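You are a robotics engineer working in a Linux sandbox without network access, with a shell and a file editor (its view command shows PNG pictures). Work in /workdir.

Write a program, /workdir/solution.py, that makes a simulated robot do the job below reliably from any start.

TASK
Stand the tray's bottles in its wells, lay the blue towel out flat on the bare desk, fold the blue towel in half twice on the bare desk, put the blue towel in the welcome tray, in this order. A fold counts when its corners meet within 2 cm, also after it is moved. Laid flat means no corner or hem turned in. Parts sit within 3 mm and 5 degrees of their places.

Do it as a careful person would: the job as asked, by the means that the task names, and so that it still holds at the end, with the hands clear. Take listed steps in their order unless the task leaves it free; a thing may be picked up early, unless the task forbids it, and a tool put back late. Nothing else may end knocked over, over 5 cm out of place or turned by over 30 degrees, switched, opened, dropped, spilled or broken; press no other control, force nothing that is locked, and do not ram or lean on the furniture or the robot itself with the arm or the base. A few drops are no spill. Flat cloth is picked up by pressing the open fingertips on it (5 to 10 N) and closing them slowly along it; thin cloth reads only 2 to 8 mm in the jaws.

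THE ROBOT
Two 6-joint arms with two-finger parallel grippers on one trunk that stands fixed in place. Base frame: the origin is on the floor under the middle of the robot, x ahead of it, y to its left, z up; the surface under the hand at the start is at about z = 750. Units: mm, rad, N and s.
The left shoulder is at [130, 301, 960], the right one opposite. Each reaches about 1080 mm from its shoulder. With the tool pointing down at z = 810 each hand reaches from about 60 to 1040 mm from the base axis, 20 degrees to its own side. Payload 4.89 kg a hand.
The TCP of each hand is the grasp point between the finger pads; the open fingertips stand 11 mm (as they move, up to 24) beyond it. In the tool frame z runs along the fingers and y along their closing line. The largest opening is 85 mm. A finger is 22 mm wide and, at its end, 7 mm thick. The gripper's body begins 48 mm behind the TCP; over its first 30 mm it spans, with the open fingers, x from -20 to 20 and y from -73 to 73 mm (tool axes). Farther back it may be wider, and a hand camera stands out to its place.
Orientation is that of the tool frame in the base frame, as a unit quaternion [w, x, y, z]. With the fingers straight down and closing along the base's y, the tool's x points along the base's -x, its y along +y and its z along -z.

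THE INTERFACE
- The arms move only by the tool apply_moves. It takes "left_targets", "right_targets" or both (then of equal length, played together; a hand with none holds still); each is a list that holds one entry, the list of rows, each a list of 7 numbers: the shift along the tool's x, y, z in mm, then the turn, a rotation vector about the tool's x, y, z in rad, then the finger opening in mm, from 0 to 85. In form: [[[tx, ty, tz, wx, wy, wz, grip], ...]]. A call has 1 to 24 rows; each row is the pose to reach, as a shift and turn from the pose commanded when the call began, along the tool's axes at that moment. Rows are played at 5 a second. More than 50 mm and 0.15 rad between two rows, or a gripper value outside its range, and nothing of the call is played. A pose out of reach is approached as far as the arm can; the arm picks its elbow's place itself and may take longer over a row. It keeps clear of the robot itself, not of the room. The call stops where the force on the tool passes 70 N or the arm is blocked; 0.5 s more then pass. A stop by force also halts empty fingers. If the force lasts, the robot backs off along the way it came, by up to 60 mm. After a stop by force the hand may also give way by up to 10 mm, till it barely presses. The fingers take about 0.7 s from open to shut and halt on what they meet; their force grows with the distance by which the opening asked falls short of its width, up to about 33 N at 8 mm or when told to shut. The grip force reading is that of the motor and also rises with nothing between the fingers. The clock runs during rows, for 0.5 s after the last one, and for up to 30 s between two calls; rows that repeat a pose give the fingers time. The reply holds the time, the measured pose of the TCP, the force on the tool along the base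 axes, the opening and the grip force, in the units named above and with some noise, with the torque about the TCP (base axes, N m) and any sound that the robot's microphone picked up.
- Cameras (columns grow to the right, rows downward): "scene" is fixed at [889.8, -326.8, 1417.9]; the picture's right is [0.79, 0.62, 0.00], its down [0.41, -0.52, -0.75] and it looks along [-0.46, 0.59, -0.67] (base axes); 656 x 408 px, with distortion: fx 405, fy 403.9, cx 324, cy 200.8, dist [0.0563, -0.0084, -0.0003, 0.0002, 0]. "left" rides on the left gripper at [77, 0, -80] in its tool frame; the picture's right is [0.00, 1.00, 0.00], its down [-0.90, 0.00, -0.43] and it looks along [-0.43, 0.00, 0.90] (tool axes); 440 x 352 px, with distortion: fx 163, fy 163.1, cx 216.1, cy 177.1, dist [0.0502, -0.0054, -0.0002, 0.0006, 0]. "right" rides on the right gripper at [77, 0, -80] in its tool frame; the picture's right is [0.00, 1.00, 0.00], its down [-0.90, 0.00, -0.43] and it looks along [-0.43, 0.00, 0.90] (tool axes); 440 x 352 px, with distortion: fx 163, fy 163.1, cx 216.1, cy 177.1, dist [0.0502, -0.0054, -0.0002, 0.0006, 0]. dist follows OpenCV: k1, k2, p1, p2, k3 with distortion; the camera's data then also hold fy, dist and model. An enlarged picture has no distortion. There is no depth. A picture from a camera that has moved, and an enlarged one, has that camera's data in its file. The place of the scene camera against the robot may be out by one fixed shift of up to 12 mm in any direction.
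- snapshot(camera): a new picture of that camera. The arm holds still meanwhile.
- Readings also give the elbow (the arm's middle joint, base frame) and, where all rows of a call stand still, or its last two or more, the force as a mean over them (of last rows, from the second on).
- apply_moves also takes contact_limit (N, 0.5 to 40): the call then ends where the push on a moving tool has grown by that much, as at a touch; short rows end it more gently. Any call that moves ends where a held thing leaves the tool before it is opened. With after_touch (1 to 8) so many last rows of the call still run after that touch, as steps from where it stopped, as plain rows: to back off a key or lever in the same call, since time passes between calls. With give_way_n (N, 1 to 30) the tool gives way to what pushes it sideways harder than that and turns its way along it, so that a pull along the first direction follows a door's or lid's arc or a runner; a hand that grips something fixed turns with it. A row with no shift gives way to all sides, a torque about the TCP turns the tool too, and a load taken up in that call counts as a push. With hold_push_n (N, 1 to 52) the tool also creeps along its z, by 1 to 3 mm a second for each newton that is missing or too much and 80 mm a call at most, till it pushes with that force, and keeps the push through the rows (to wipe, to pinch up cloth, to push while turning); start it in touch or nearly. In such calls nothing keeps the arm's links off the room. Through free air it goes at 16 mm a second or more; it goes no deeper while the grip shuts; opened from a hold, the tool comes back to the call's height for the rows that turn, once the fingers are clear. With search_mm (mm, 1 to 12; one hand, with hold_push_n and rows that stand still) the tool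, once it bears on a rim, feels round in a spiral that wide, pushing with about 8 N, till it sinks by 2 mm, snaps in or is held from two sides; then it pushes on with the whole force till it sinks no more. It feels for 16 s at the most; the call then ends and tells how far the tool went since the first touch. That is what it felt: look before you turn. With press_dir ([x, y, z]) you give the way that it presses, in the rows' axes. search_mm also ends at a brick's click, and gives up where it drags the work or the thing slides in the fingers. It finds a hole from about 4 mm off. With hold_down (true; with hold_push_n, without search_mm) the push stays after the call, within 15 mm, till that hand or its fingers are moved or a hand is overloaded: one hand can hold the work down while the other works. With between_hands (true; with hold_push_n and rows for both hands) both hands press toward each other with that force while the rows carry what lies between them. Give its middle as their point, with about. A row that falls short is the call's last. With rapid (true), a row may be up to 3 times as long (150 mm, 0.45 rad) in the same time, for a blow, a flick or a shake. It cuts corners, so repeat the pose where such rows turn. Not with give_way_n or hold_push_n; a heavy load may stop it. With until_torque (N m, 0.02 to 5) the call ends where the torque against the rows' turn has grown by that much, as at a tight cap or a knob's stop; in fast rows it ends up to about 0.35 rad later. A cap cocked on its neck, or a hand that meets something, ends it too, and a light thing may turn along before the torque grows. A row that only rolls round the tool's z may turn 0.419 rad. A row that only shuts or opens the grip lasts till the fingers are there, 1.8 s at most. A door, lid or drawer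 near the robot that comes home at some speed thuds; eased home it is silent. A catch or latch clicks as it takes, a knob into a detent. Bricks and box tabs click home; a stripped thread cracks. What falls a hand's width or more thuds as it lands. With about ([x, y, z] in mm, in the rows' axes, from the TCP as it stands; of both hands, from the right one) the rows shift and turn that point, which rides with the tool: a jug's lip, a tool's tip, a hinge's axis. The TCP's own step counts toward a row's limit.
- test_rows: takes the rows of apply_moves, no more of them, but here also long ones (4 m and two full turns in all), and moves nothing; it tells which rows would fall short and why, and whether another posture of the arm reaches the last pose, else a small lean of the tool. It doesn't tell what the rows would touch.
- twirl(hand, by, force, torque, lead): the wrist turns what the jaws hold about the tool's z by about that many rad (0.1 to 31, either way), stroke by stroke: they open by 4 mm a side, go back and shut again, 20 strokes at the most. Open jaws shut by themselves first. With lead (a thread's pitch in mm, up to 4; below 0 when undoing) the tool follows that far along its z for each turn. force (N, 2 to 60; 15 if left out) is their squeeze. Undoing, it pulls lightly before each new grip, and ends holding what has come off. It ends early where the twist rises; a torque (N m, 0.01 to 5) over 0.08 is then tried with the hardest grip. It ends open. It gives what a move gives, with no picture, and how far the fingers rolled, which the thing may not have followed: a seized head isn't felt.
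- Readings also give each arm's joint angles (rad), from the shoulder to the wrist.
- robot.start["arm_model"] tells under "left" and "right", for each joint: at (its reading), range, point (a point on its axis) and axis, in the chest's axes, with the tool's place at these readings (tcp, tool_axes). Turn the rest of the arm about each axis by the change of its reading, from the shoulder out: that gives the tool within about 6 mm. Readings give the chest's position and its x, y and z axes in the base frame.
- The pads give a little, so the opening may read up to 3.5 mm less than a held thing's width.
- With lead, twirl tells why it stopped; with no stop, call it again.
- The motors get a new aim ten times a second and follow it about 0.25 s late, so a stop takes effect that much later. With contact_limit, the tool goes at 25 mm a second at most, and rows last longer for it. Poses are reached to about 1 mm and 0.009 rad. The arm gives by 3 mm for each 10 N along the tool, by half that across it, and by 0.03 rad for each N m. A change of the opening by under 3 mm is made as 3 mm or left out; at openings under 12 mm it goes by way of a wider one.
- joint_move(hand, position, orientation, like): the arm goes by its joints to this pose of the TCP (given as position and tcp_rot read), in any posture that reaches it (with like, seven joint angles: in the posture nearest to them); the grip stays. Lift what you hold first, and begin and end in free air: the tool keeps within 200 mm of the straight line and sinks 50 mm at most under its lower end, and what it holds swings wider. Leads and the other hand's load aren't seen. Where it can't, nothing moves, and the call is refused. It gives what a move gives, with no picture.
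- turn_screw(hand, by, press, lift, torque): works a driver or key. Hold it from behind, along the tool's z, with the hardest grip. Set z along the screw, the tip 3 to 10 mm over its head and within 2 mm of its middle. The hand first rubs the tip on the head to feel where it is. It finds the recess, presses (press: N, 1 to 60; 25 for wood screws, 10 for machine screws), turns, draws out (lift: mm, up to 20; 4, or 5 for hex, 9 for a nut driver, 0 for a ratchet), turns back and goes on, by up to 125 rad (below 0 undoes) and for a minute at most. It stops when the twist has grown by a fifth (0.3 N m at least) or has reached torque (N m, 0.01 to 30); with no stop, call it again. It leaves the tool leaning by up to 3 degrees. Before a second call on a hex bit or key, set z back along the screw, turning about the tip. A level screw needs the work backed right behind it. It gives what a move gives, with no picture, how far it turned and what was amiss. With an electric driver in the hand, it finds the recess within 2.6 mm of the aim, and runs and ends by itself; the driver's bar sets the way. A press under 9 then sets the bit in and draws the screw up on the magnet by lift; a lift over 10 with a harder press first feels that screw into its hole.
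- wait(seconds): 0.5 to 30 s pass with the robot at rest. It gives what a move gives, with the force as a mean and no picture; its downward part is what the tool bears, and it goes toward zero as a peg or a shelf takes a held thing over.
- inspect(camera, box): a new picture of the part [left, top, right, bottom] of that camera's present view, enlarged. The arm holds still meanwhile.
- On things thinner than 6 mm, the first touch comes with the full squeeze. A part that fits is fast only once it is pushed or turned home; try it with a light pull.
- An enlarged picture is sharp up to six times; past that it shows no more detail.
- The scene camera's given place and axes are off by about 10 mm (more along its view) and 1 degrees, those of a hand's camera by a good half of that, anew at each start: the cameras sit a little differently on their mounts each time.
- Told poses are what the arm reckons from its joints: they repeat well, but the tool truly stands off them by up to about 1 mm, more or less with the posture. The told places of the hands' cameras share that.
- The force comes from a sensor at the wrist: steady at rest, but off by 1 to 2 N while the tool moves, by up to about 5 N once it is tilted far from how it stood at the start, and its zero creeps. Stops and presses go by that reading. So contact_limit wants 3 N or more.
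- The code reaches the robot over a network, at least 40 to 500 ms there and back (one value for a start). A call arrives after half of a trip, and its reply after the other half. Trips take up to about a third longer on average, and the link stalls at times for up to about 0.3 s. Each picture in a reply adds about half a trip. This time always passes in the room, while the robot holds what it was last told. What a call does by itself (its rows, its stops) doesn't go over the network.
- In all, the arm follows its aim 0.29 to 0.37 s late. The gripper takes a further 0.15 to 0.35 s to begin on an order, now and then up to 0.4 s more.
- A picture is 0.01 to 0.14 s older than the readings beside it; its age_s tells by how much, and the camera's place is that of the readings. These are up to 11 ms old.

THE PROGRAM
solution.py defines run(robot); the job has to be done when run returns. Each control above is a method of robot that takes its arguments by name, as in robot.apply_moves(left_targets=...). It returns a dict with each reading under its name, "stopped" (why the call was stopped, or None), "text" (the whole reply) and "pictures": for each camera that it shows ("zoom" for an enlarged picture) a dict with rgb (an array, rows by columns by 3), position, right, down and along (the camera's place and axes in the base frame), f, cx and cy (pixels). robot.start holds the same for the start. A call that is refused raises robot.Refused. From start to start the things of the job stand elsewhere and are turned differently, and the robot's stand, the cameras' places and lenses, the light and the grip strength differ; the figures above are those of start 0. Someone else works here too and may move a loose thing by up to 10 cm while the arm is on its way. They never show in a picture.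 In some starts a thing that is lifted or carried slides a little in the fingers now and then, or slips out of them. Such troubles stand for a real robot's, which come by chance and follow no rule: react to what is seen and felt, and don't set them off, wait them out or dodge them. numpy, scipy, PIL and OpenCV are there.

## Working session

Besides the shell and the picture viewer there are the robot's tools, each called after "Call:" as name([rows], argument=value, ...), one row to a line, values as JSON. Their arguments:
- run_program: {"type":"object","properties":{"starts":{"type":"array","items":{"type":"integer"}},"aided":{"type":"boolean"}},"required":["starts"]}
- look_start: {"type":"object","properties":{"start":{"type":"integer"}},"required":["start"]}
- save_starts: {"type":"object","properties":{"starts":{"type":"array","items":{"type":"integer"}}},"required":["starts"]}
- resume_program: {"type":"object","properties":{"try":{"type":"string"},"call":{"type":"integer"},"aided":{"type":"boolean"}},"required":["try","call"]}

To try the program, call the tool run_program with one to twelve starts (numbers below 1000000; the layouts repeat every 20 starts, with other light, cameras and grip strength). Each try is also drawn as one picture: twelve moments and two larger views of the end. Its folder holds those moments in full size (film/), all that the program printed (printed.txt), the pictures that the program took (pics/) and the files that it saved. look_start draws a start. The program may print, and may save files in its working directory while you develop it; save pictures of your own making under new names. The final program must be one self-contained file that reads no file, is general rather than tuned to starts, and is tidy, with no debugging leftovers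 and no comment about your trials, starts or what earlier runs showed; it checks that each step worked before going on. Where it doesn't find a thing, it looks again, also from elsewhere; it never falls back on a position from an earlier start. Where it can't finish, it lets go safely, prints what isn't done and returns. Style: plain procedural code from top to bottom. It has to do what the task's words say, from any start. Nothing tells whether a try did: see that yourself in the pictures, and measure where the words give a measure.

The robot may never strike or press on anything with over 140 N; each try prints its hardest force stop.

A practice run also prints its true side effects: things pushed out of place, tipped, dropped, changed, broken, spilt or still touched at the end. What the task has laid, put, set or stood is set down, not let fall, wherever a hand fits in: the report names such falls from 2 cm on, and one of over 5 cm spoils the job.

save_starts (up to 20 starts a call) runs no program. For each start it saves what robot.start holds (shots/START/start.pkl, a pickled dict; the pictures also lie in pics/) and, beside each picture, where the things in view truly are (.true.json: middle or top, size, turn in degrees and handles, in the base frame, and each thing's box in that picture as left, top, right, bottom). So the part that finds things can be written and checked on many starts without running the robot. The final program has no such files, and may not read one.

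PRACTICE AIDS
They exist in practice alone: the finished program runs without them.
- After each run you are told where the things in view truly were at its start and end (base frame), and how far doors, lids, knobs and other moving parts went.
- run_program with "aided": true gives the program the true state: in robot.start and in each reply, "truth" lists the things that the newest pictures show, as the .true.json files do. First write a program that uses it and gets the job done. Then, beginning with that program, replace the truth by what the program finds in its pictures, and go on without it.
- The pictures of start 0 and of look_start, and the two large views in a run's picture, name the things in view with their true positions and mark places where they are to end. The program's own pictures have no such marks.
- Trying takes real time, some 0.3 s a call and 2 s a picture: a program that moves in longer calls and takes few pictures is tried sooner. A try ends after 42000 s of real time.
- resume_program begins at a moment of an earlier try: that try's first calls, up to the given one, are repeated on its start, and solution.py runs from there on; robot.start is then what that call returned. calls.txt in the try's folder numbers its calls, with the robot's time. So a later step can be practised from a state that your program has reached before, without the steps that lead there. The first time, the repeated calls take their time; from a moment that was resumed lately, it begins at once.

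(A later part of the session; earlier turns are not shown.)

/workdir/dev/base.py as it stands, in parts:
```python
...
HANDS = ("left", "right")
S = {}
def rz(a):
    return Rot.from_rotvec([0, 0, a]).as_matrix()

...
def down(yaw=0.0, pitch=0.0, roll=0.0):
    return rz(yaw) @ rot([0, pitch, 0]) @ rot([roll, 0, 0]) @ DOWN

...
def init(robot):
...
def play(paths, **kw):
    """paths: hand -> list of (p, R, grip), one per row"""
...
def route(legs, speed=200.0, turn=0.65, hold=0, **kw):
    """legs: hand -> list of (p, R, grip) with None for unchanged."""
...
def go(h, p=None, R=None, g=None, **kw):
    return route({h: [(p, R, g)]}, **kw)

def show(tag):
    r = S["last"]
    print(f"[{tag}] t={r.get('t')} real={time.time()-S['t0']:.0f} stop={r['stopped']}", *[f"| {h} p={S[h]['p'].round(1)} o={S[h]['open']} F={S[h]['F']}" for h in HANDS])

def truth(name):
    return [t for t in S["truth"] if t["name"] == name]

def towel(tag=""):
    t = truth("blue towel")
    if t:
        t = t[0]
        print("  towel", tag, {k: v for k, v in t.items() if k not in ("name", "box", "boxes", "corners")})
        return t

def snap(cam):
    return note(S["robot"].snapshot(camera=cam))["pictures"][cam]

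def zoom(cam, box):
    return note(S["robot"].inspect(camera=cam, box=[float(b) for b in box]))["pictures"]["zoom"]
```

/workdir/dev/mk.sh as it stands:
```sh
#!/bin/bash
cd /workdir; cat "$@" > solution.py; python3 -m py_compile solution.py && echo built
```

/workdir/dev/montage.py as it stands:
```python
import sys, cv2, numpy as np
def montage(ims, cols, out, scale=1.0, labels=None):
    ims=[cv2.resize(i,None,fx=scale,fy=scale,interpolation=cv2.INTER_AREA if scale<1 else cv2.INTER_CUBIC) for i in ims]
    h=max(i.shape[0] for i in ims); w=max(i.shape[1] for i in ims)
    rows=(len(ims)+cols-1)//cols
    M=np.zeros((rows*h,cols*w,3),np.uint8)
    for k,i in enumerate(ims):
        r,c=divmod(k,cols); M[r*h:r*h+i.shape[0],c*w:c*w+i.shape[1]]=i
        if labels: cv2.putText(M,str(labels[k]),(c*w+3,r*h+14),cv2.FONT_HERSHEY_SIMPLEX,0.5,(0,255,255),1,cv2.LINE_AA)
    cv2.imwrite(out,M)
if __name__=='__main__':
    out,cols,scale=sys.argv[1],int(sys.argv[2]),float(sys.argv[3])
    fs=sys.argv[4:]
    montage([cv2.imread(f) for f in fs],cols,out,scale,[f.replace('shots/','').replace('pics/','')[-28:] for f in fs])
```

View /workdir/view/a.png

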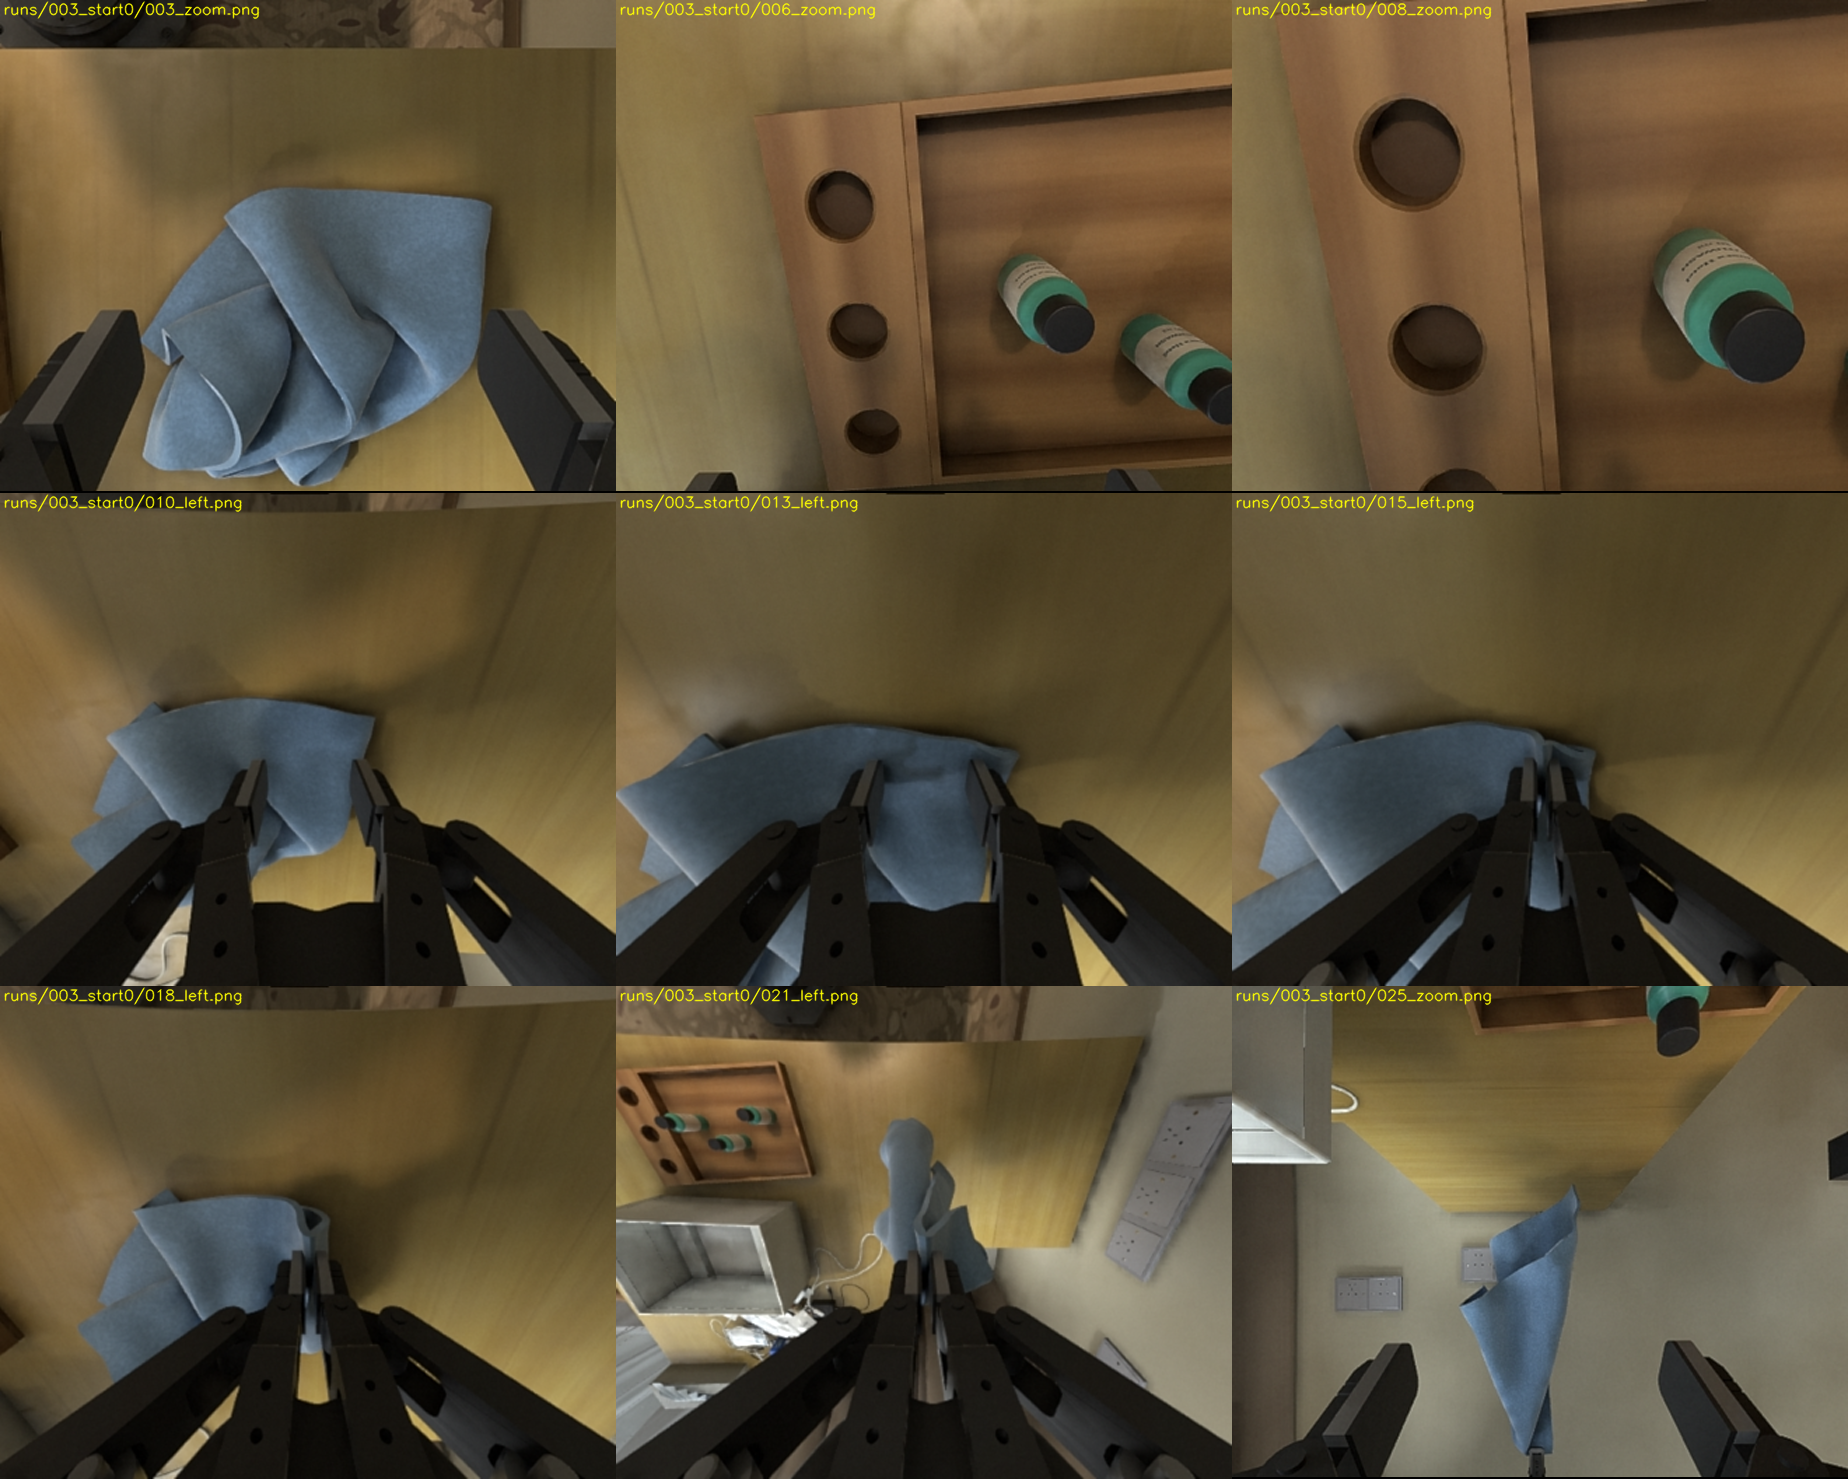

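```bash
cd /workdir; cat >> dev/base.py <<'E'

def tip_len(g):
    return float(np.interp(g, [0, 20, 45, 65, 85], [24, 24, 22, 18, 11]))

def pinch(h, q, R, g=40, force=7, z0=750):
    Rz = R[:, 2]
    go(h, np.array([q[0], q[1], z0]) - Rz * tip_len(g) + [0, 0, 50], R, g)
    go(h, np.array([q[0], q[1], z0]) - Rz * tip_len(g) + [0, 0, 14], speed=120)
    go(h, np.array([q[0], q[1], z0]) - Rz * tip_len(g) + [0, 0, -8], speed=25, contact_limit=4)
    p, R = S[h]["p"], S[h]["R"]
    d = R.T @ np.array([0, 0, -1.0])
    play({h: [(p, R, g)] * 2 + [(p, R, x) for x in np.linspace(g - 4, 0, 8)] + [(p, R, 0)] * 1}, hold_push_n=force, press_dir=[float(x) for x in d])
    show("pinch " + h)

def top_view(c, z=1010):
    go("left", [c[0] - 20, c[1], z], down(0, 0.44), 85, speed=240)
    zoom("left", [90, 60, 350, 268])
    return towel("view")
E
cat > dev/e2.py <<'E'
def run(robot):
    init(robot)
    t = towel()
    desk = truth("bare desk")[0]["top"]
    tray = truth("welcome tray")[0]["centre"]
    X, Y0 = desk[0], tray[1] + 200
    c = np.array(t["centre"])
    oc = np.array(t["own_corners"])
    k = oc[3]
    d = c - k; d[2] = 0; d /= np.linalg.norm(d)
    pinch("left", k + 20 * d, down(0), 45)
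    go("left", [X, Y0 + 20, 1220], speed=240); towel("hang")
    snap("scene"); towel("hang")
    route({"left": [([X, Y0 + 40, 1150], None, None), ([X, Y0 + 400, 790], None, None)]}, speed=200)
    go("left", g=60, hold=2)
    go("left", S["left"]["p"] + [0, 0, 80])
    t = top_view([X, Y0 + 200])
    oc = np.array(t["own_corners"]); c = np.array(t["centre"])
    k = oc[np.argmin(oc[:, 1])]
    d = c - k; d[2] = 0; d /= np.linalg.norm(d)
    yaw = np.arctan2(d[1], d[0])
    pinch("left", k + 28 * d, down(yaw), 32)
    snap("left")
    route({"left": [([X, Y0 + 200, 1000], None, None), ([X, Y0 + 400, 1220], down(np.pi / 2), None)]}, speed=240, hold=3)
    snap("scene"); snap("left"); towel("hang")
    route({"left": [([X, Y0 + 400, 1170], None, None), ([X, Y0 + 20, 790], None, None)]}, speed=200)
    go("left", g=60, hold=2)
    go("left", S["left"]["p"] + [0, 0, 80])
    t = top_view([X, Y0 + 200])
    show("end")
E
dev/mk.sh dev/base.py dev/e2.py
```

```text
built
```

Call:
run_program(starts=[0,2,3,4], aided=true)

```text
start 0: the program ran to its end; ended at 56 s after 24 calls; force stops 0; side effects: none; picture: runs/004_start0/film.png
truly, at the start (base frame, mm): welcome tray middle [592.0, 103.0, 764.0], turned -86.0 degrees; mouthwash bottle middle [565.0, 206.0, 798.0], turned -86.0 degrees; mouthwash bottle middle [615.0, 138.0, 798.0], turned -86.0 degrees; mouthwash bottle middle [580.0, 63.0, 798.0], turned -86.0 degrees; blue towel middle [641.0, 472.0, 771.0], its own corners [[656.0, 516.0, 753.0], [717.0, 399.0, 753.0], [638.0, 362.0, 753.0], [549.0, 562.0, 753.0]], 29% lying open; bare desk top [665.0, 294.0, 750.0], turned -90.0 degrees; welcome tray top [590.0, 136.0, 756.0], turned -86.0 degrees; white box middle [863.0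, 50.0, 825.0], turned -93.0 degrees
truly, at the end (base frame, mm): welcome tray middle [592.0, 103.0, 764.0], turned -86.0 degrees; mouthwash bottle middle [565.0, 206.0, 798.0], turned -86.0 degrees; mouthwash bottle middle [615.0, 138.0, 798.0], turned -86.0 degrees; mouthwash bottle middle [580.0, 63.0, 798.0], turned -86.0 degrees; blue towel middle [702.0, 536.0, 765.0], its own corners [[685.0, 548.0, 753.0], [760.0, 380.0, 753.0], [663.0, 465.0, 753.0], [665.0, 648.0, 753.0]], 39% lying open; bare desk top [665.0, 294.0, 750.0], turned -90.0 degrees; welcome tray top [590.0, 136.0, 756.0], turned -86.0 degrees; white box middle [863.0, 50.0, 825.0], turned -93.0 degrees
  towel  {'centre': [641.0, 472.0, 771.0], 'top_z': 827.0, 'own_corners': [[656.0, 516.0, 753.0], [717.0, 399.0, 753.0], [638.0, 362.0, 753.0], [549.0, 562.0, 753.0]], 'lies_open': 0.29}
[pinch left] t=14.7 real=49 stop=None | left p=[563.7 548.7 780.1] o=6.4 F=[-1.4 -0.6  7.1] | right p=[ 560.6   -7.  1051.3] o=85.1 F=[ 0.1  0.5 -0.4]
  towel hang {'centre': [681.0, 318.0, 1016.0], 'top_z': 1207.0, 'own_corners': [[681.0, 394.0, 955.0], [718.0, 258.0, 801.0], [627.0, 354.0, 897.0], [649.0, 332.0, 1126.0]], 'lies_open': 0.12}
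  towel hang {'centre': [682.0, 339.0, 1016.0], 'top_z': 1207.0, 'own_corners': [[694.0, 415.0, 961.0], [711.0, 319.0, 796.0], [640.0, 405.0, 907.0], [650.0, 341.0, 1127.0]], 'lies_open': 0.11}
  towel view {'centre': [700.0, 537.0, 766.0], 'top_z': 797.0, 'own_corners': [[685.0, 548.0, 753.0], [756.0, 372.0, 753.0], [662.0, 467.0, 753.0], [665.0, 648.0, 753.0]], 'lies_open': 0.39}
[pinch left] t=39.2 real=112 stop=None | left p=[747.4 398.5 782. ] o=0.0 F=[-1.4 -0.3  7.6] | right p=[ 560.5   -6.9 1051.3] o=85.1 F=[ 0.4  0.7 -0.2]
  towel hang {'centre': [702.0, 536.0, 765.0], 'top_z': 796.0, 'own_corners': [[685.0, 548.0, 753.0], [760.0, 380.0, 753.0], [663.0, 465.0, 753.0], [665.0, 648.0, 753.0]], 'lies_open': 0.39}
  towel view {'centre': [702.0, 536.0, 765.0], 'top_z': 796.0, 'own_corners': [[685.0, 548.0, 753.0], [760.0, 380.0, 753.0], [663.0, 465.0, 753.0], [665.0, 648.0, 753.0]], 'lies_open': 0.39}
[end] t=None real=130 stop=None | left p=[ 644.5  503.6 1011.1] o=85.1 F=[-0.2 -0.8  0. ] | right p=[ 560.6   -6.9 1051.3] o=85.1 F=[ 0.1  0.5 -0.5]

start 2: the program ran to its end; ended at 49 s after 24 calls; force stops 0; side effects: none; picture: runs/004_start2/film.png
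truly, at the start (base frame, mm): welcome tray middle [623.0, 103.0, 764.0], turned -93.0 degrees; mouthwash bottle middle [609.0, 209.0, 798.0], turned -93.0 degrees; mouthwash bottle middle [650.0, 135.0, 798.0], turned -93.0 degrees; mouthwash bottle middle [606.0, 65.0, 798.0], turned -93.0 degrees; blue towel middle [659.0, 470.0, 771.0], its own corners [[663.0, 517.0, 753.0], [739.0, 413.0, 753.0], [665.0, 345.0, 756.0], [552.0, 554.0, 753.0]], 30% lying open; bare desk top [715.0, 294.0, 750.0], turned -90.0 degrees; welcome tray top [625.0, 136.0, 756.0], turned -93.0 degrees
truly, at the end (base frame, mm): welcome tray middle [623.0, 103.0, 764.0], turned -93.0 degrees; mouthwash bottle middle [609.0, 209.0, 798.0], turned -93.0 degrees; mouthwash bottle middle [650.0, 135.0, 798.0], turned -93.0 degrees; mouthwash bottle middle [606.0, 65.0, 798.0], turned -93.0 degrees; blue towel middle [731.0, 511.0, 765.0], its own corners [[734.0, 545.0, 753.0], [695.0, 306.0, 762.0], [712.0, 449.0, 753.0], [758.0, 747.0, 753.0]], 40% lying open; bare desk top [715.0, 294.0, 750.0], turned -90.0 degrees; welcome tray top [625.0, 136.0, 756.0], turned -93.0 degrees
  towel  {'centre': [659.0, 470.0, 771.0], 'top_z': 823.0, 'own_corners': [[663.0, 517.0, 753.0], [739.0, 413.0, 753.0], [665.0, 345.0, 756.0], [552.0, 554.0, 753.0]], 'lies_open': 0.3}
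[pinch left] t=10.0 real=26 stop=None | left p=[568.6 542.  778.9] o=4.0 F=[-0.9 -0.6  7. ] | right p=[ 558.8  -44.4 1064.9] o=85.1 F=[ 0.2 -0.3 -0.3]
  towel hang {'centre': [742.0, 311.0, 1016.0], 'top_z': 1209.0, 'own_corners': [[758.0, 385.0, 950.0], [794.0, 262.0, 802.0], [698.0, 358.0, 899.0], [709.0, 324.0, 1129.0]], 'lies_open': 0.13}
  towel hang {'centre': [736.0, 324.0, 1015.0], 'top_z': 1209.0, 'own_corners': [[754.0, 410.0, 956.0], [770.0, 288.0, 796.0], [690.0, 376.0, 902.0], [708.0, 329.0, 1129.0]], 'lies_open': 0.12}
  towel view {'centre': [735.0, 534.0, 764.0], 'top_z': 796.0, 'own_corners': [[768.0, 521.0, 753.0], [760.0, 342.0, 753.0], [716.0, 499.0, 753.0], [707.0, 657.0, 753.0]], 'lies_open': 0.43}
[pinch left] t=33.1 real=89 stop=None | left p=[757.8 370.  780. ] o=4.3 F=[ 0.5 -0.2  6.2] | right p=[ 558.9  -44.3 1064.9] o=85.1 F=[-0.3 -0.3  0. ]
  towel hang {'centre': [719.0, 730.0, 1001.0], 'top_z': 1205.0, 'own_corners': [[746.0, 690.0, 856.0], [714.0, 680.0, 1196.0], [735.0, 693.0, 976.0], [743.0, 811.0, 783.0]], 'lies_open': 0.15}
  towel view {'centre': [731.0, 511.0, 765.0], 'top_z': 799.0, 'own_corners': [[734.0, 545.0, 753.0], [695.0, 306.0, 762.0], [712.0, 449.0, 753.0], [758.0, 747.0, 753.0]], 'lies_open': 0.4}
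[end] t=None real=135 stop=None | left p=[ 695.6  503.4 1009.7] o=84.8 F=[-0.9  0.6 -0.8] | right p=[ 559.   -44.2 1064.9] o=85.1 F=[0.2 0.5 0.2]

start 3: the program ran to its end; ended at 54 s after 24 calls; force stops 0; side effects: none; picture: runs/004_start3/film.png
truly, at the start (base frame, mm): welcome tray middle [647.0, 2.0, 764.0], turned -94.0 degrees; mouthwash bottle middle [633.0, 108.0, 798.0], turned -94.0 degrees; mouthwash bottle middle [673.0, 34.0, 798.0], turned -94.0 degrees; mouthwash bottle middle [629.0, -36.0, 798.0], turned -94.0 degrees; blue towel middle [664.0, 366.0, 770.0], its own corners [[672.0, 411.0, 753.0], [738.0, 304.0, 753.0], [665.0, 242.0, 761.0], [562.0, 442.0, 753.0]], 30% lying open; bare desk top [715.0, 194.0, 750.0], turned -90.0 degrees; welcome tray top [649.0, 35.0, 756.0], turned -94.0 degrees; white box middle [912.0, -50.0, 825.0], turned -93.0 degrees
truly, at the end (base frame, mm): welcome tray middle [647.0, 2.0, 764.0], turned -94.0 degrees; mouthwash bottle middle [633.0, 108.0, 798.0], turned -94.0 degrees; mouthwash bottle middle [673.0, 34.0, 798.0], turned -94.0 degrees; mouthwash bottle middle [629.0, -36.0, 798.0], turned -94.0 degrees; blue towel middle [730.0, 438.0, 763.0], its own corners [[644.0, 550.0, 753.0], [728.0, 264.0, 753.0], [693.0, 347.0, 753.0], [759.0, 657.0, 763.0]], 43% lying open; bare desk top [715.0, 194.0, 750.0], turned -90.0 degrees; welcome tray top [649.0, 35.0, 756.0], turned -94.0 degrees; white box middle [912.0, -50.0, 825.0], turned -93.0 degrees
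  towel  {'centre': [664.0, 366.0, 770.0], 'top_z': 819.0, 'own_corners': [[672.0, 411.0, 753.0], [738.0, 304.0, 753.0], [665.0, 242.0, 761.0], [562.0, 442.0, 753.0]], 'lies_open': 0.3}
[pinch left] t=13.3 real=45 stop=None | left p=[578.2 430.8 780. ] o=6.4 F=[0.6 1.1 6.9] | right p=[ 588.3 -124.2 1086.9] o=85.1 F=[-0.1 -0.1  0.2]
  towel hang {'centre': [730.0, 223.0, 1020.0], 'top_z': 1207.0, 'own_corners': [[718.0, 309.0, 945.0], [779.0, 173.0, 810.0], [655.0, 244.0, 916.0], [682.0, 239.0, 1113.0]], 'lies_open': 0.12}
  towel hang {'centre': [729.0, 227.0, 1020.0], 'top_z': 1207.0, 'own_corners': [[716.0, 312.0, 946.0], [779.0, 186.0, 809.0], [654.0, 257.0, 918.0], [682.0, 241.0, 1114.0]], 'lies_open': 0.12}
  towel view {'centre': [746.0, 442.0, 765.0], 'top_z': 796.0, 'own_corners': [[722.0, 429.0, 753.0], [818.0, 248.0, 753.0], [695.0, 405.0, 753.0], [661.0, 545.0, 753.0]], 'lies_open': 0.39}
[pinch left] t=39.4 real=115 stop=None | left p=[809.3 274.5 780.5] o=2.9 F=[0.  1.6 7. ] | right p=[ 588.2 -124.1 1087. ] o=85.1 F=[0.3 0.3 0.3]
  towel hang {'centre': [713.0, 624.0, 981.0], 'top_z': 1199.0, 'own_corners': [[688.0, 586.0, 809.0], [722.0, 586.0, 1122.0], [678.0, 630.0, 1012.0], [721.0, 639.0, 756.0]], 'lies_open': 0.11}
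  towel view {'centre': [730.0, 438.0, 763.0], 'top_z': 789.0, 'own_corners': [[644.0, 550.0, 753.0], [728.0, 264.0, 753.0], [693.0, 347.0, 753.0], [759.0, 657.0, 763.0]], 'lies_open': 0.43}
[end] t=None real=150 stop=None | left p=[ 696.2  402.1 1009.6] o=85.1 F=[-0.1 -1.1  0.6] | right p=[ 588.2 -124.1 1087. ] o=85.1 F=[-0.3  0.3 -0.1]

start 4: the program ran to its end; ended at 52 s after 24 calls; force stops 0; side effects: none; picture: runs/004_start4/film.png
truly, at the start (base frame, mm): welcome tray middle [575.0, 53.0, 764.0], turned -89.0 degrees; mouthwash bottle middle [552.0, 158.0, 798.0], turned -89.0 degrees; mouthwash bottle middle [599.0, 87.0, 798.0], turned -89.0 degrees; mouthwash bottle middle [561.0, 14.0, 798.0], turned -89.0 degrees; blue towel middle [635.0, 427.0, 771.0], its own corners [[638.0, 474.0, 753.0], [706.0, 362.0, 753.0], [641.0, 311.0, 754.0], [526.0, 510.0, 753.0]], 28% lying open; bare desk top [665.0, 244.0, 750.0], turned -90.0 degrees; welcome tray top [574.0, 86.0, 756.0], turned -89.0 degrees; white box middle [862.0, 0.0, 825.0], turned -93.0 degrees
truly, at the end (base frame, mm): welcome tray middle [575.0, 53.0, 764.0], turned -89.0 degrees; mouthwash bottle middle [552.0, 158.0, 798.0], turned -89.0 degrees; mouthwash bottle middle [599.0, 87.0, 798.0], turned -89.0 degrees; mouthwash bottle middle [561.0, 14.0, 798.0], turned -89.0 degrees; blue towel middle [650.0, 486.0, 764.0], its own corners [[585.0, 617.0, 766.0], [669.0, 244.0, 753.0], [763.0, 507.0, 764.0], [636.0, 610.0, 753.0]], 41% lying open; bare desk top [665.0, 244.0, 750.0], turned -90.0 degrees; welcome tray top [574.0, 86.0, 756.0], turned -89.0 degrees; white box middle [862.0, 0.0, 825.0], turned -93.0 degrees
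  towel  {'centre': [635.0, 427.0, 771.0], 'top_z': 821.0, 'own_corners': [[638.0, 474.0, 753.0], [706.0, 362.0, 753.0], [641.0, 311.0, 754.0], [526.0, 510.0, 753.0]], 'lies_open': 0.28}
[pinch left] t=10.4 real=27 stop=None | left p=[543.1 497.8 780. ] o=4.0 F=[-0.1 -1.1  7.6] | right p=[ 560.2    1.5 1081.5] o=85.1 F=[ 0.   0.3 -0.6]
  towel hang {'centre': [692.0, 268.0, 1006.0], 'top_z': 1205.0, 'own_corners': [[637.0, 301.0, 933.0], [777.0, 264.0, 795.0], [606.0, 248.0, 902.0], [639.0, 289.0, 1131.0]], 'lies_open': 0.12}
  towel hang {'centre': [675.0, 284.0, 1005.0], 'top_z': 1205.0, 'own_corners': [[617.0, 351.0, 943.0], [724.0, 265.0, 784.0], [600.0, 311.0, 906.0], [640.0, 302.0, 1135.0]], 'lies_open': 0.12}
  towel view {'centre': [699.0, 488.0, 765.0], 'top_z': 794.0, 'own_corners': [[624.0, 510.0, 753.0], [754.0, 285.0, 756.0], [642.0, 396.0, 753.0], [626.0, 600.0, 759.0]], 'lies_open': 0.38}
[pinch left] t=35.8 real=94 stop=None | left p=[748.  312.2 779.5] o=3.3 F=[ 1.9 -0.5  8.4] | right p=[ 560.2    1.6 1081.5] o=85.1 F=[ 0.   0.  -0.5]
  towel hang {'centre': [665.0, 681.0, 975.0], 'top_z': 1201.0, 'own_corners': [[693.0, 625.0, 873.0], [656.0, 629.0, 1194.0], [720.0, 714.0, 956.0], [602.0, 708.0, 753.0]], 'lies_open': 0.15}
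  towel view {'centre': [650.0, 486.0, 764.0], 'top_z': 801.0, 'own_corners': [[585.0, 617.0, 766.0], [669.0, 244.0, 753.0], [763.0, 507.0, 764.0], [636.0, 610.0, 753.0]], 'lies_open': 0.41}
[end] t=None real=136 stop=None | left p=[ 644.9  452.9 1010.3] o=84.7 F=[ 0.5 -0.6  0.1] | right p=[ 560.5    1.8 1081.4] o=85.1 F=[-0.1 -0.3  0. ]
```

```bash
cd /workdir; ls runs
```

```text
002_start0
003_start0
004_start0
004_start2
004_start3
004_start4
```

```bash
cd /workdir; python3 dev/montage.py view/a.png 4 1.1 $(ls runs/004_start*/pics/*zoom.png | awk 'NR%2==1') $(for s in 0 2 3 4; do ls runs/004_start$s/pics/*left.png | sed -n 2p; done) $(ls runs/004_start*/pics/*zoom.png | awk 'NR%2==0')
```

```text
(no output)
```

View /workdir/view/a.png

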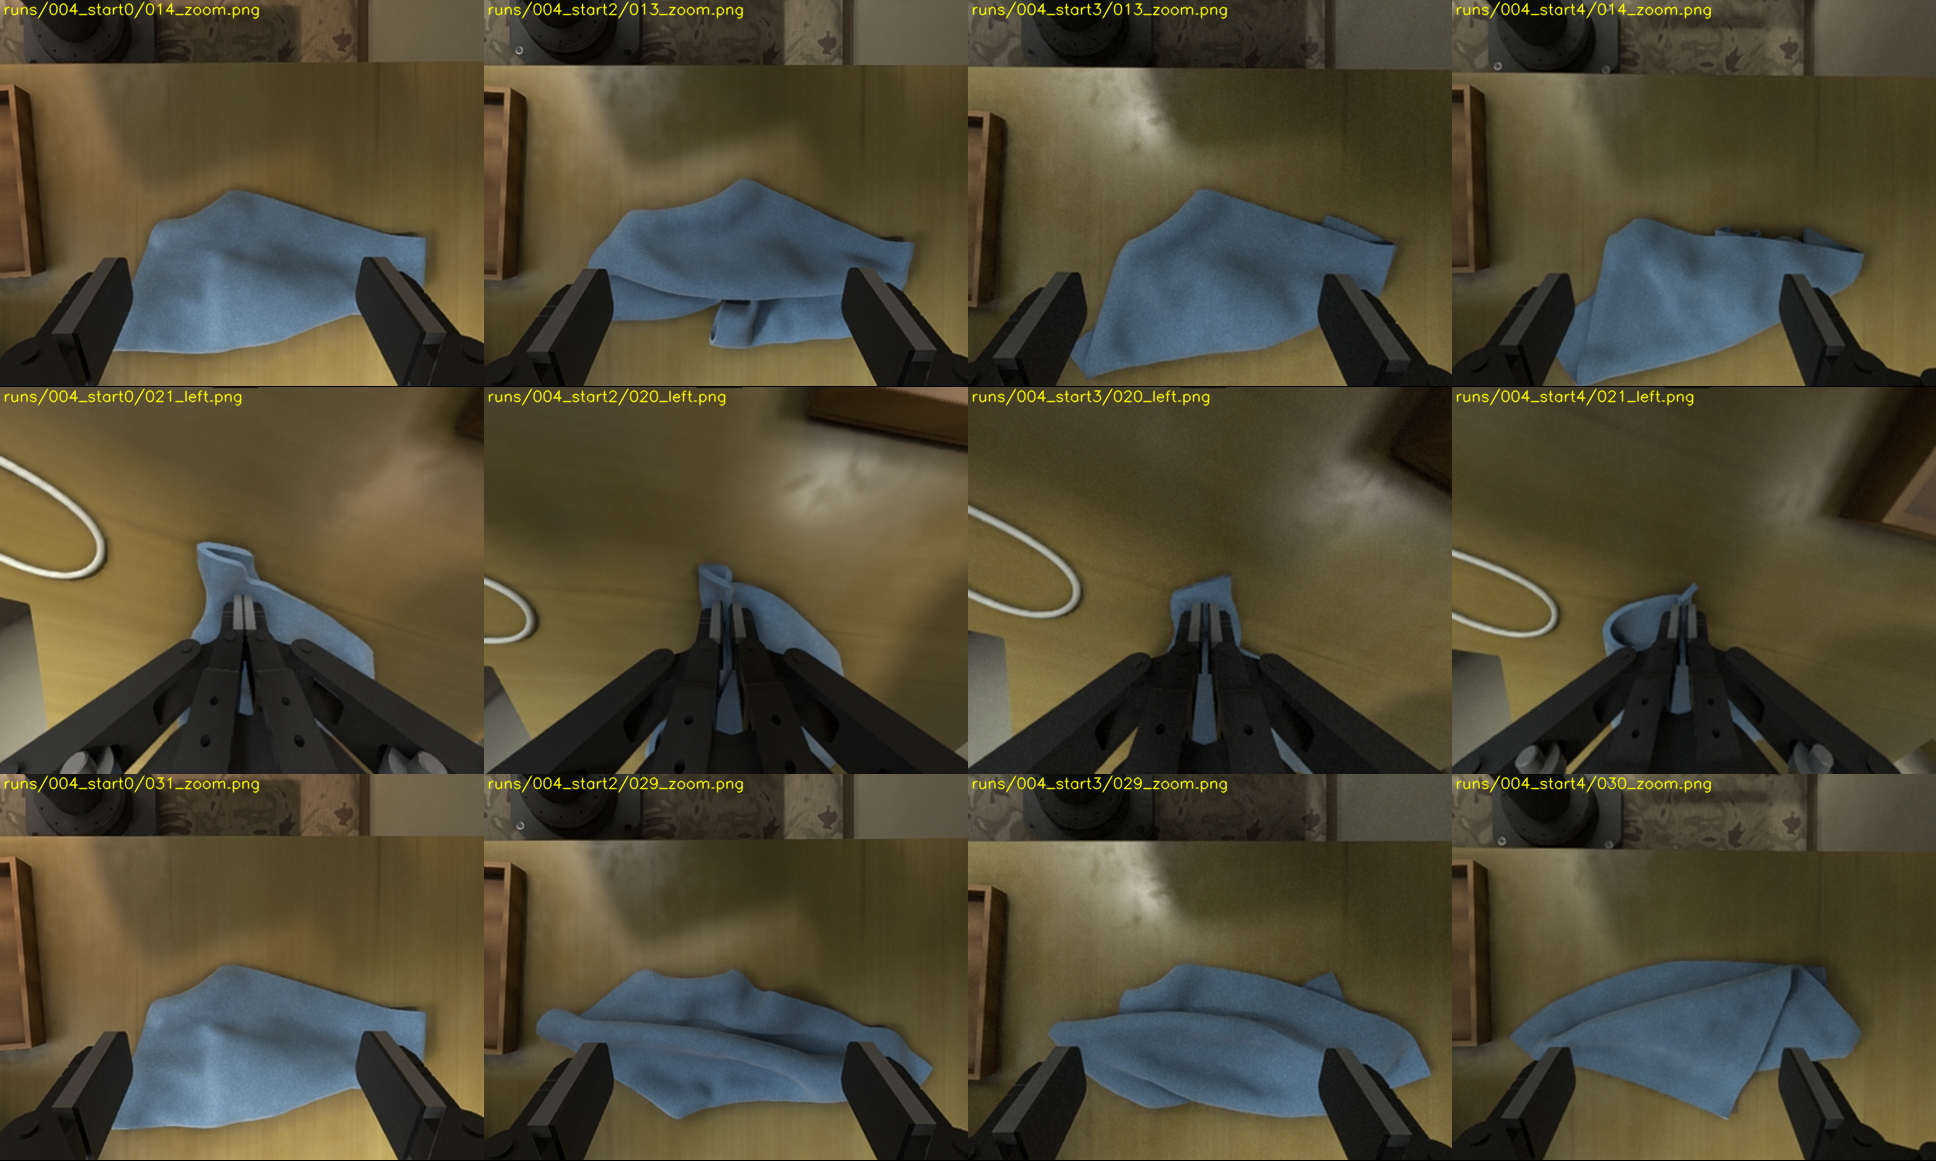

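```bash
cd /workdir; cat > dev/kin.py <<'E'
import pickle, numpy as np
from scipy.spatial.transform import Rotation as Rot
M = pickle.load(open('/workdir/shots/0/start.pkl','rb'))['arm_model']
IDX=[0,1,3,4,5,6]
def fk(h,q):
    m=M[h]; R=np.eye(3); t=np.zeros(3); pts=[]; axs=[]
    for k,i in enumerate(IDX):
        p=np.array(m['point'][i]); a=np.array(m['axis'][i]); a=a/np.linalg.norm(a)
        pts.append(R@p+t+[0,0,960]); axs.append(R@a)
        Ri=Rot.from_rotvec(a*(q[k]-m['at'][i])).as_matrix()
        t=t+R@(p-Ri@p); R=R@Ri
    T=np.array(m['tool_axes']).T
    return R@np.array(m['tcp'])+t+[0,0,960], R@T, np.array(pts), np.array(axs)
def home(h): return np.array([M[h]['at'][i] for i in IDX])
def ik(h,p,R,q=None):
    q=home(h) if q is None else q.copy()
    lo,hi=np.array([M[h]['range'][i] for i in IDX]).T
    for it in range(300):
        P,Q,pts,axs=fk(h,q)
        e=np.r_[(p-P)/300,Rot.from_matrix(R@Q.T).as_rotvec()]
        if np.linalg.norm(e)<1e-4: break
        J=np.c_[np.cross(axs,P-pts)/300,axs].T
        dq=J.T@np.linalg.solve(J@J.T+1e-3*np.eye(6),e)
        q=np.clip(q+dq*min(1,0.2/np.abs(dq).max()),lo,hi)
    return q,np.linalg.norm(e[:3])*300,np.linalg.norm(e[3:])
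def rot(v): return Rot.from_rotvec(v).as_matrix()
DOWN=np.diag([-1.,1,-1])
def aim(az,tilt,roll=0): return rot([0,0,az])@rot([0,-tilt,0])@DOWN@rot([0,0,roll])
if __name__=='__main__':
    np.set_printoptions(precision=2,suppress=True)
    for z in (775,900,1100,1230):
      for daz in (0,30):
        out=[]
        for tilt in (0,15,25,35,45,60,80):
            best=0
            for r in range(700,1120,10):
                a=np.radians(55); p=np.array([60+r*np.cos(a),-420+r*np.sin(a),z])
                q,e,er=ik('right',p,aim(a+np.radians(daz),np.radians(tilt)))
                if e<0.5 and er<0.01 and q[2]>0.25: best=r; bq=q
            pts=fk('right',bq)[2]
            out.append(f"{tilt}:{best}(w1z {pts[3][2]:.0f})")
        print(z,daz,*out)
E
python3 dev/kin.py
```

```text
775 0 0:910(w1z 1017) 15:970(w1z 983) 25:1010(w1z 952) 35:1040(w1z 916) 45:1050(w1z 876) 60:1060(w1z 810) 80:1040(w1z 719)
775 30 0:910(w1z 1017) 15:970(w1z 989) 25:1000(w1z 961) 35:1020(w1z 928) 45:1040(w1z 888) 60:1040(w1z 819) 80:1000(w1z 720)
900 0 0:890(w1z 1142) 15:960(w1z 1108) 25:1000(w1z 1077) 35:1030(w1z 1041) 45:1060(w1z 1001) 60:1080(w1z 935) 80:1060(w1z 844)
900 30 0:890(w1z 1142) 15:950(w1z 1114) 25:990(w1z 1087) 35:1020(w1z 1053) 45:1040(w1z 1013) 60:1050(w1z 944) 80:1030(w1z 845)
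1100 0 0:820(w1z 1342) 15:900(w1z 1308) 25:940(w1z 1278) 35:990(w1z 1241) 45:1020(w1z 1201) 60:1060(w1z 1135) 80:1070(w1z 1044)
1100 30 0:820(w1z 1342) 15:890(w1z 1314) 25:930(w1z 1287) 35:970(w1z 1253) 45:1000(w1z 1213) 60:1030(w1z 1144) 80:1030(w1z 1045)
1230 0 0:740(w1z 1472) 15:820(w1z 1438) 25:880(w1z 1408) 35:930(w1z 1371) 45:970(w1z 1331) 60:1020(w1z 1265) 80:1040(w1z 1174)
1230 30 0:740(w1z 1472) 15:810(w1z 1444) 25:860(w1z 1417) 35:900(w1z 1384) 45:950(w1z 1344) 60:990(w1z 1275) 80:1010(w1z 1175)
```

```bash
cd /workdir; cat >> dev/base.py <<'E'

def aim(az, tilt=0.0, roll=0.0):
    return rz(az) @ rot([0, -tilt, 0]) @ DOWN @ rz(roll)

def project(pic, P):
    d = np.asarray(P, float) - pic["position"]
    z = d @ pic["along"]
    return np.stack([pic["cx"] + pic["f"] * (d @ pic["right"]) / z, pic["cy"] + pic["f"] * (d @ pic["down"]) / z], -1)

def on_plane(pic, uv, z):
    uv = np.asarray(uv, float)
    d = pic["along"] + (uv[..., :1] - pic["cx"]) / pic["f"] * pic["right"] + (uv[..., 1:] - pic["cy"]) / pic["f"] * pic["down"]
    return pic["position"] + d * ((z - pic["position"][2]) / d[..., 2:])

def blue(rgb):
    f = cv2.GaussianBlur(rgb.astype(np.float32), (0, 0), 0.8)
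    r, g, b = f[..., 0], f[..., 1], f[..., 2]
    return ((b - r) / (b + r + 10) > 0.08) & (b > g) & (b > 25)

def outline(pic, z=757):
    m = blue(pic["rgb"]).astype(np.uint8)
    cs, _ = cv2.findContours(m, cv2.RETR_EXTERNAL, cv2.CHAIN_APPROX_NONE)
    c = max(cs, key=cv2.contourArea)[:, 0]
    P = on_plane(pic, c, z)[:, :2]
    return P, cv2.contourArea(P.astype(np.float32))

def survey(x, y, tag=""):
    route({"left": [(np.r_[S["left"]["p"][:2], max(S["left"]["p"][2], 880)], None, None), ([x + 10, y, 1070], down(0, 0.15), 85)]}, speed=240)
    pic = zoom("left", [85, 20, 355, 236])
    P, a = outline(pic)
    t = truth("blue towel")[0]
    print(f" {tag} area {a:.0f} open {t['lies_open']} top {t['top_z']}", np.array(t["own_corners"]).astype(int).tolist())
    return P, a, np.array(t["own_corners"])

RB = np.array([60.0, -420.0])

def right_aim(q, az=None):
    d = np.array(q[:2]) - RB
    r = np.linalg.norm(d)
    return aim(np.arctan2(d[1], d[0]) if az is None else az, np.radians(np.interp(r, [860, 930, 975, 1010], [10, 20, 28, 35])))

def unit(v):
    return np.asarray(v, float) / np.linalg.norm(v)

def show(tag):
    r = S["last"]
    print(f"[{tag}] t={r.get('t')} {(r['stopped'] or '')[:50]}", *[f"|{h[0]} {S[h]['p'].round().astype(int)} o={S[h]['open']} F={S[h]['F']}" for h in HANDS])
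E
cat > dev/e3.py <<'E'
def wrap(a):
    return (a + np.pi) % (2 * np.pi) - np.pi

def inward(P, k, r=45):
    m = np.linalg.norm(P - k, axis=1)
    img = np.zeros((200, 200), np.uint8)
    cv2.fillPoly(img, [np.round((P - k)[:, ::-1] + 100).astype(np.int32)], 1)
    i, j = np.nonzero(img)
    ok = np.hypot(i - 100, j - 100) < r
    return unit([i[ok].mean() - 100, j[ok].mean() - 100])

def lpinch(P, k, depth=28, g=45):
    d = inward(P, k)
    yaw = np.arctan2(d[1], d[0])
    yaw = (yaw + np.pi * 0.6) % np.pi - np.pi * 0.6
    pinch("left", k + depth * d, down(yaw), g)

def two_lay(front, yr):
    L, R = S["left"]["p"], S["right"]["p"]
    w = np.linalg.norm((L - R)[:2]) - 10
    route({"left": [(L + [0, 0, 110], None, None), ([front - 50, yr + w, 960], None, None)],
           "right": [(R + [0, 0, 110], None, None), ([front - 50, yr, 960], aim(1.0, 0.6), None)]}, speed=150, hold=3)
    show("hang")
    go("left", [front - 50, yr + 470, 960], speed=20, contact_limit=3); show("taut")
    go("left", S["left"]["p"] - [0, 8, 0], hold=4); show("slack")
    w = S["left"]["p"][1] - yr
    snap("scene"); towel("hang")
    xe = min(front + 350, 60 + np.sqrt(1030 ** 2 - (yr + 420) ** 2))
    route({"left": [([front - 10, yr + w, 830], None, None), ([xe - 60, yr + w, 830], None, None), ([xe, yr + w, 785], None, None)],
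           "right": [([front - 10, yr, 830], None, None), ([xe - 60, yr, 830], None, None), ([xe, yr, 785], None, None)]}, speed=120)
    show("laid")

def run(robot):
    init(robot)
    t = truth("blue towel")[0]
    desk = truth("bare desk")[0]["top"]
    tray = truth("welcome tray")[0]["centre"]
    front, Y0 = desk[0] - 213, tray[1] + 175
    P, a, oc = survey(desk[0], Y0 + 220, "heap")
    k = P[np.argmax(np.linalg.norm(P - P.mean(0), axis=1))]
    lpinch(P, k)
    route({"left": [([front + 100, Y0 + 150, 1100], None, None), ([front + 30, Y0 + 40, 1220], None, None)]}, speed=200, hold=5)
    route({"left": [([front + 50, Y0 + 90, 1110], None, None), ([front + 240, Y0 + 430, 790], None, None)]}, speed=150)
    end = S["left"]["p"][:2]
    go("left", g=60, hold=2)
    P, a, oc = survey(desk[0], Y0 + 220, "L1")
    A = P[np.argmax(np.linalg.norm(P - end, axis=1))]
    d = inward(P, A)
    q = A + 28 * d
    print(" A", A.round(), np.linalg.norm(q - RB).round())
    go("right", [q[0] - 30, q[1] - 50, 930], right_aim(q), 45)
    pinch("right", q, right_aim(q), 45)
    ax = unit(end - A)
    dist = np.linalg.norm(P - A, axis=1)
    lat = np.abs((P - A) @ [-ax[1], ax[0]])
    X = P[np.argmax(lat - 10 * np.maximum(0, 240 - dist))]
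    print(" X", X.round(), np.linalg.norm(X - A).round())
    lpinch(P, X)
    two_lay(front, Y0 + 40)
    go("left", g=60, hold=2)
    P, a, oc = survey(desk[0], Y0 + 220, "L2")
    P = P[P[:, 0] > front + 5]
    D = P[np.argmin(P[:, 0])]
    print(" D", D.round(), np.linalg.norm(D - S["right"]["p"][:2]).round())
    lpinch(P, D)
    two_lay(front, Y0 + 40)
    route({h: [(None, None, 60)] for h in HANDS}, hold=2)
    route({"right": [(S["right"]["p"] + [-30, -40, 120], None, None), ([450, -50, 1050], None, None)]})
    P, a, oc = survey(desk[0], Y0 + 220, "L3")
E
dev/mk.sh dev/base.py dev/e3.py
```

```text
built
```

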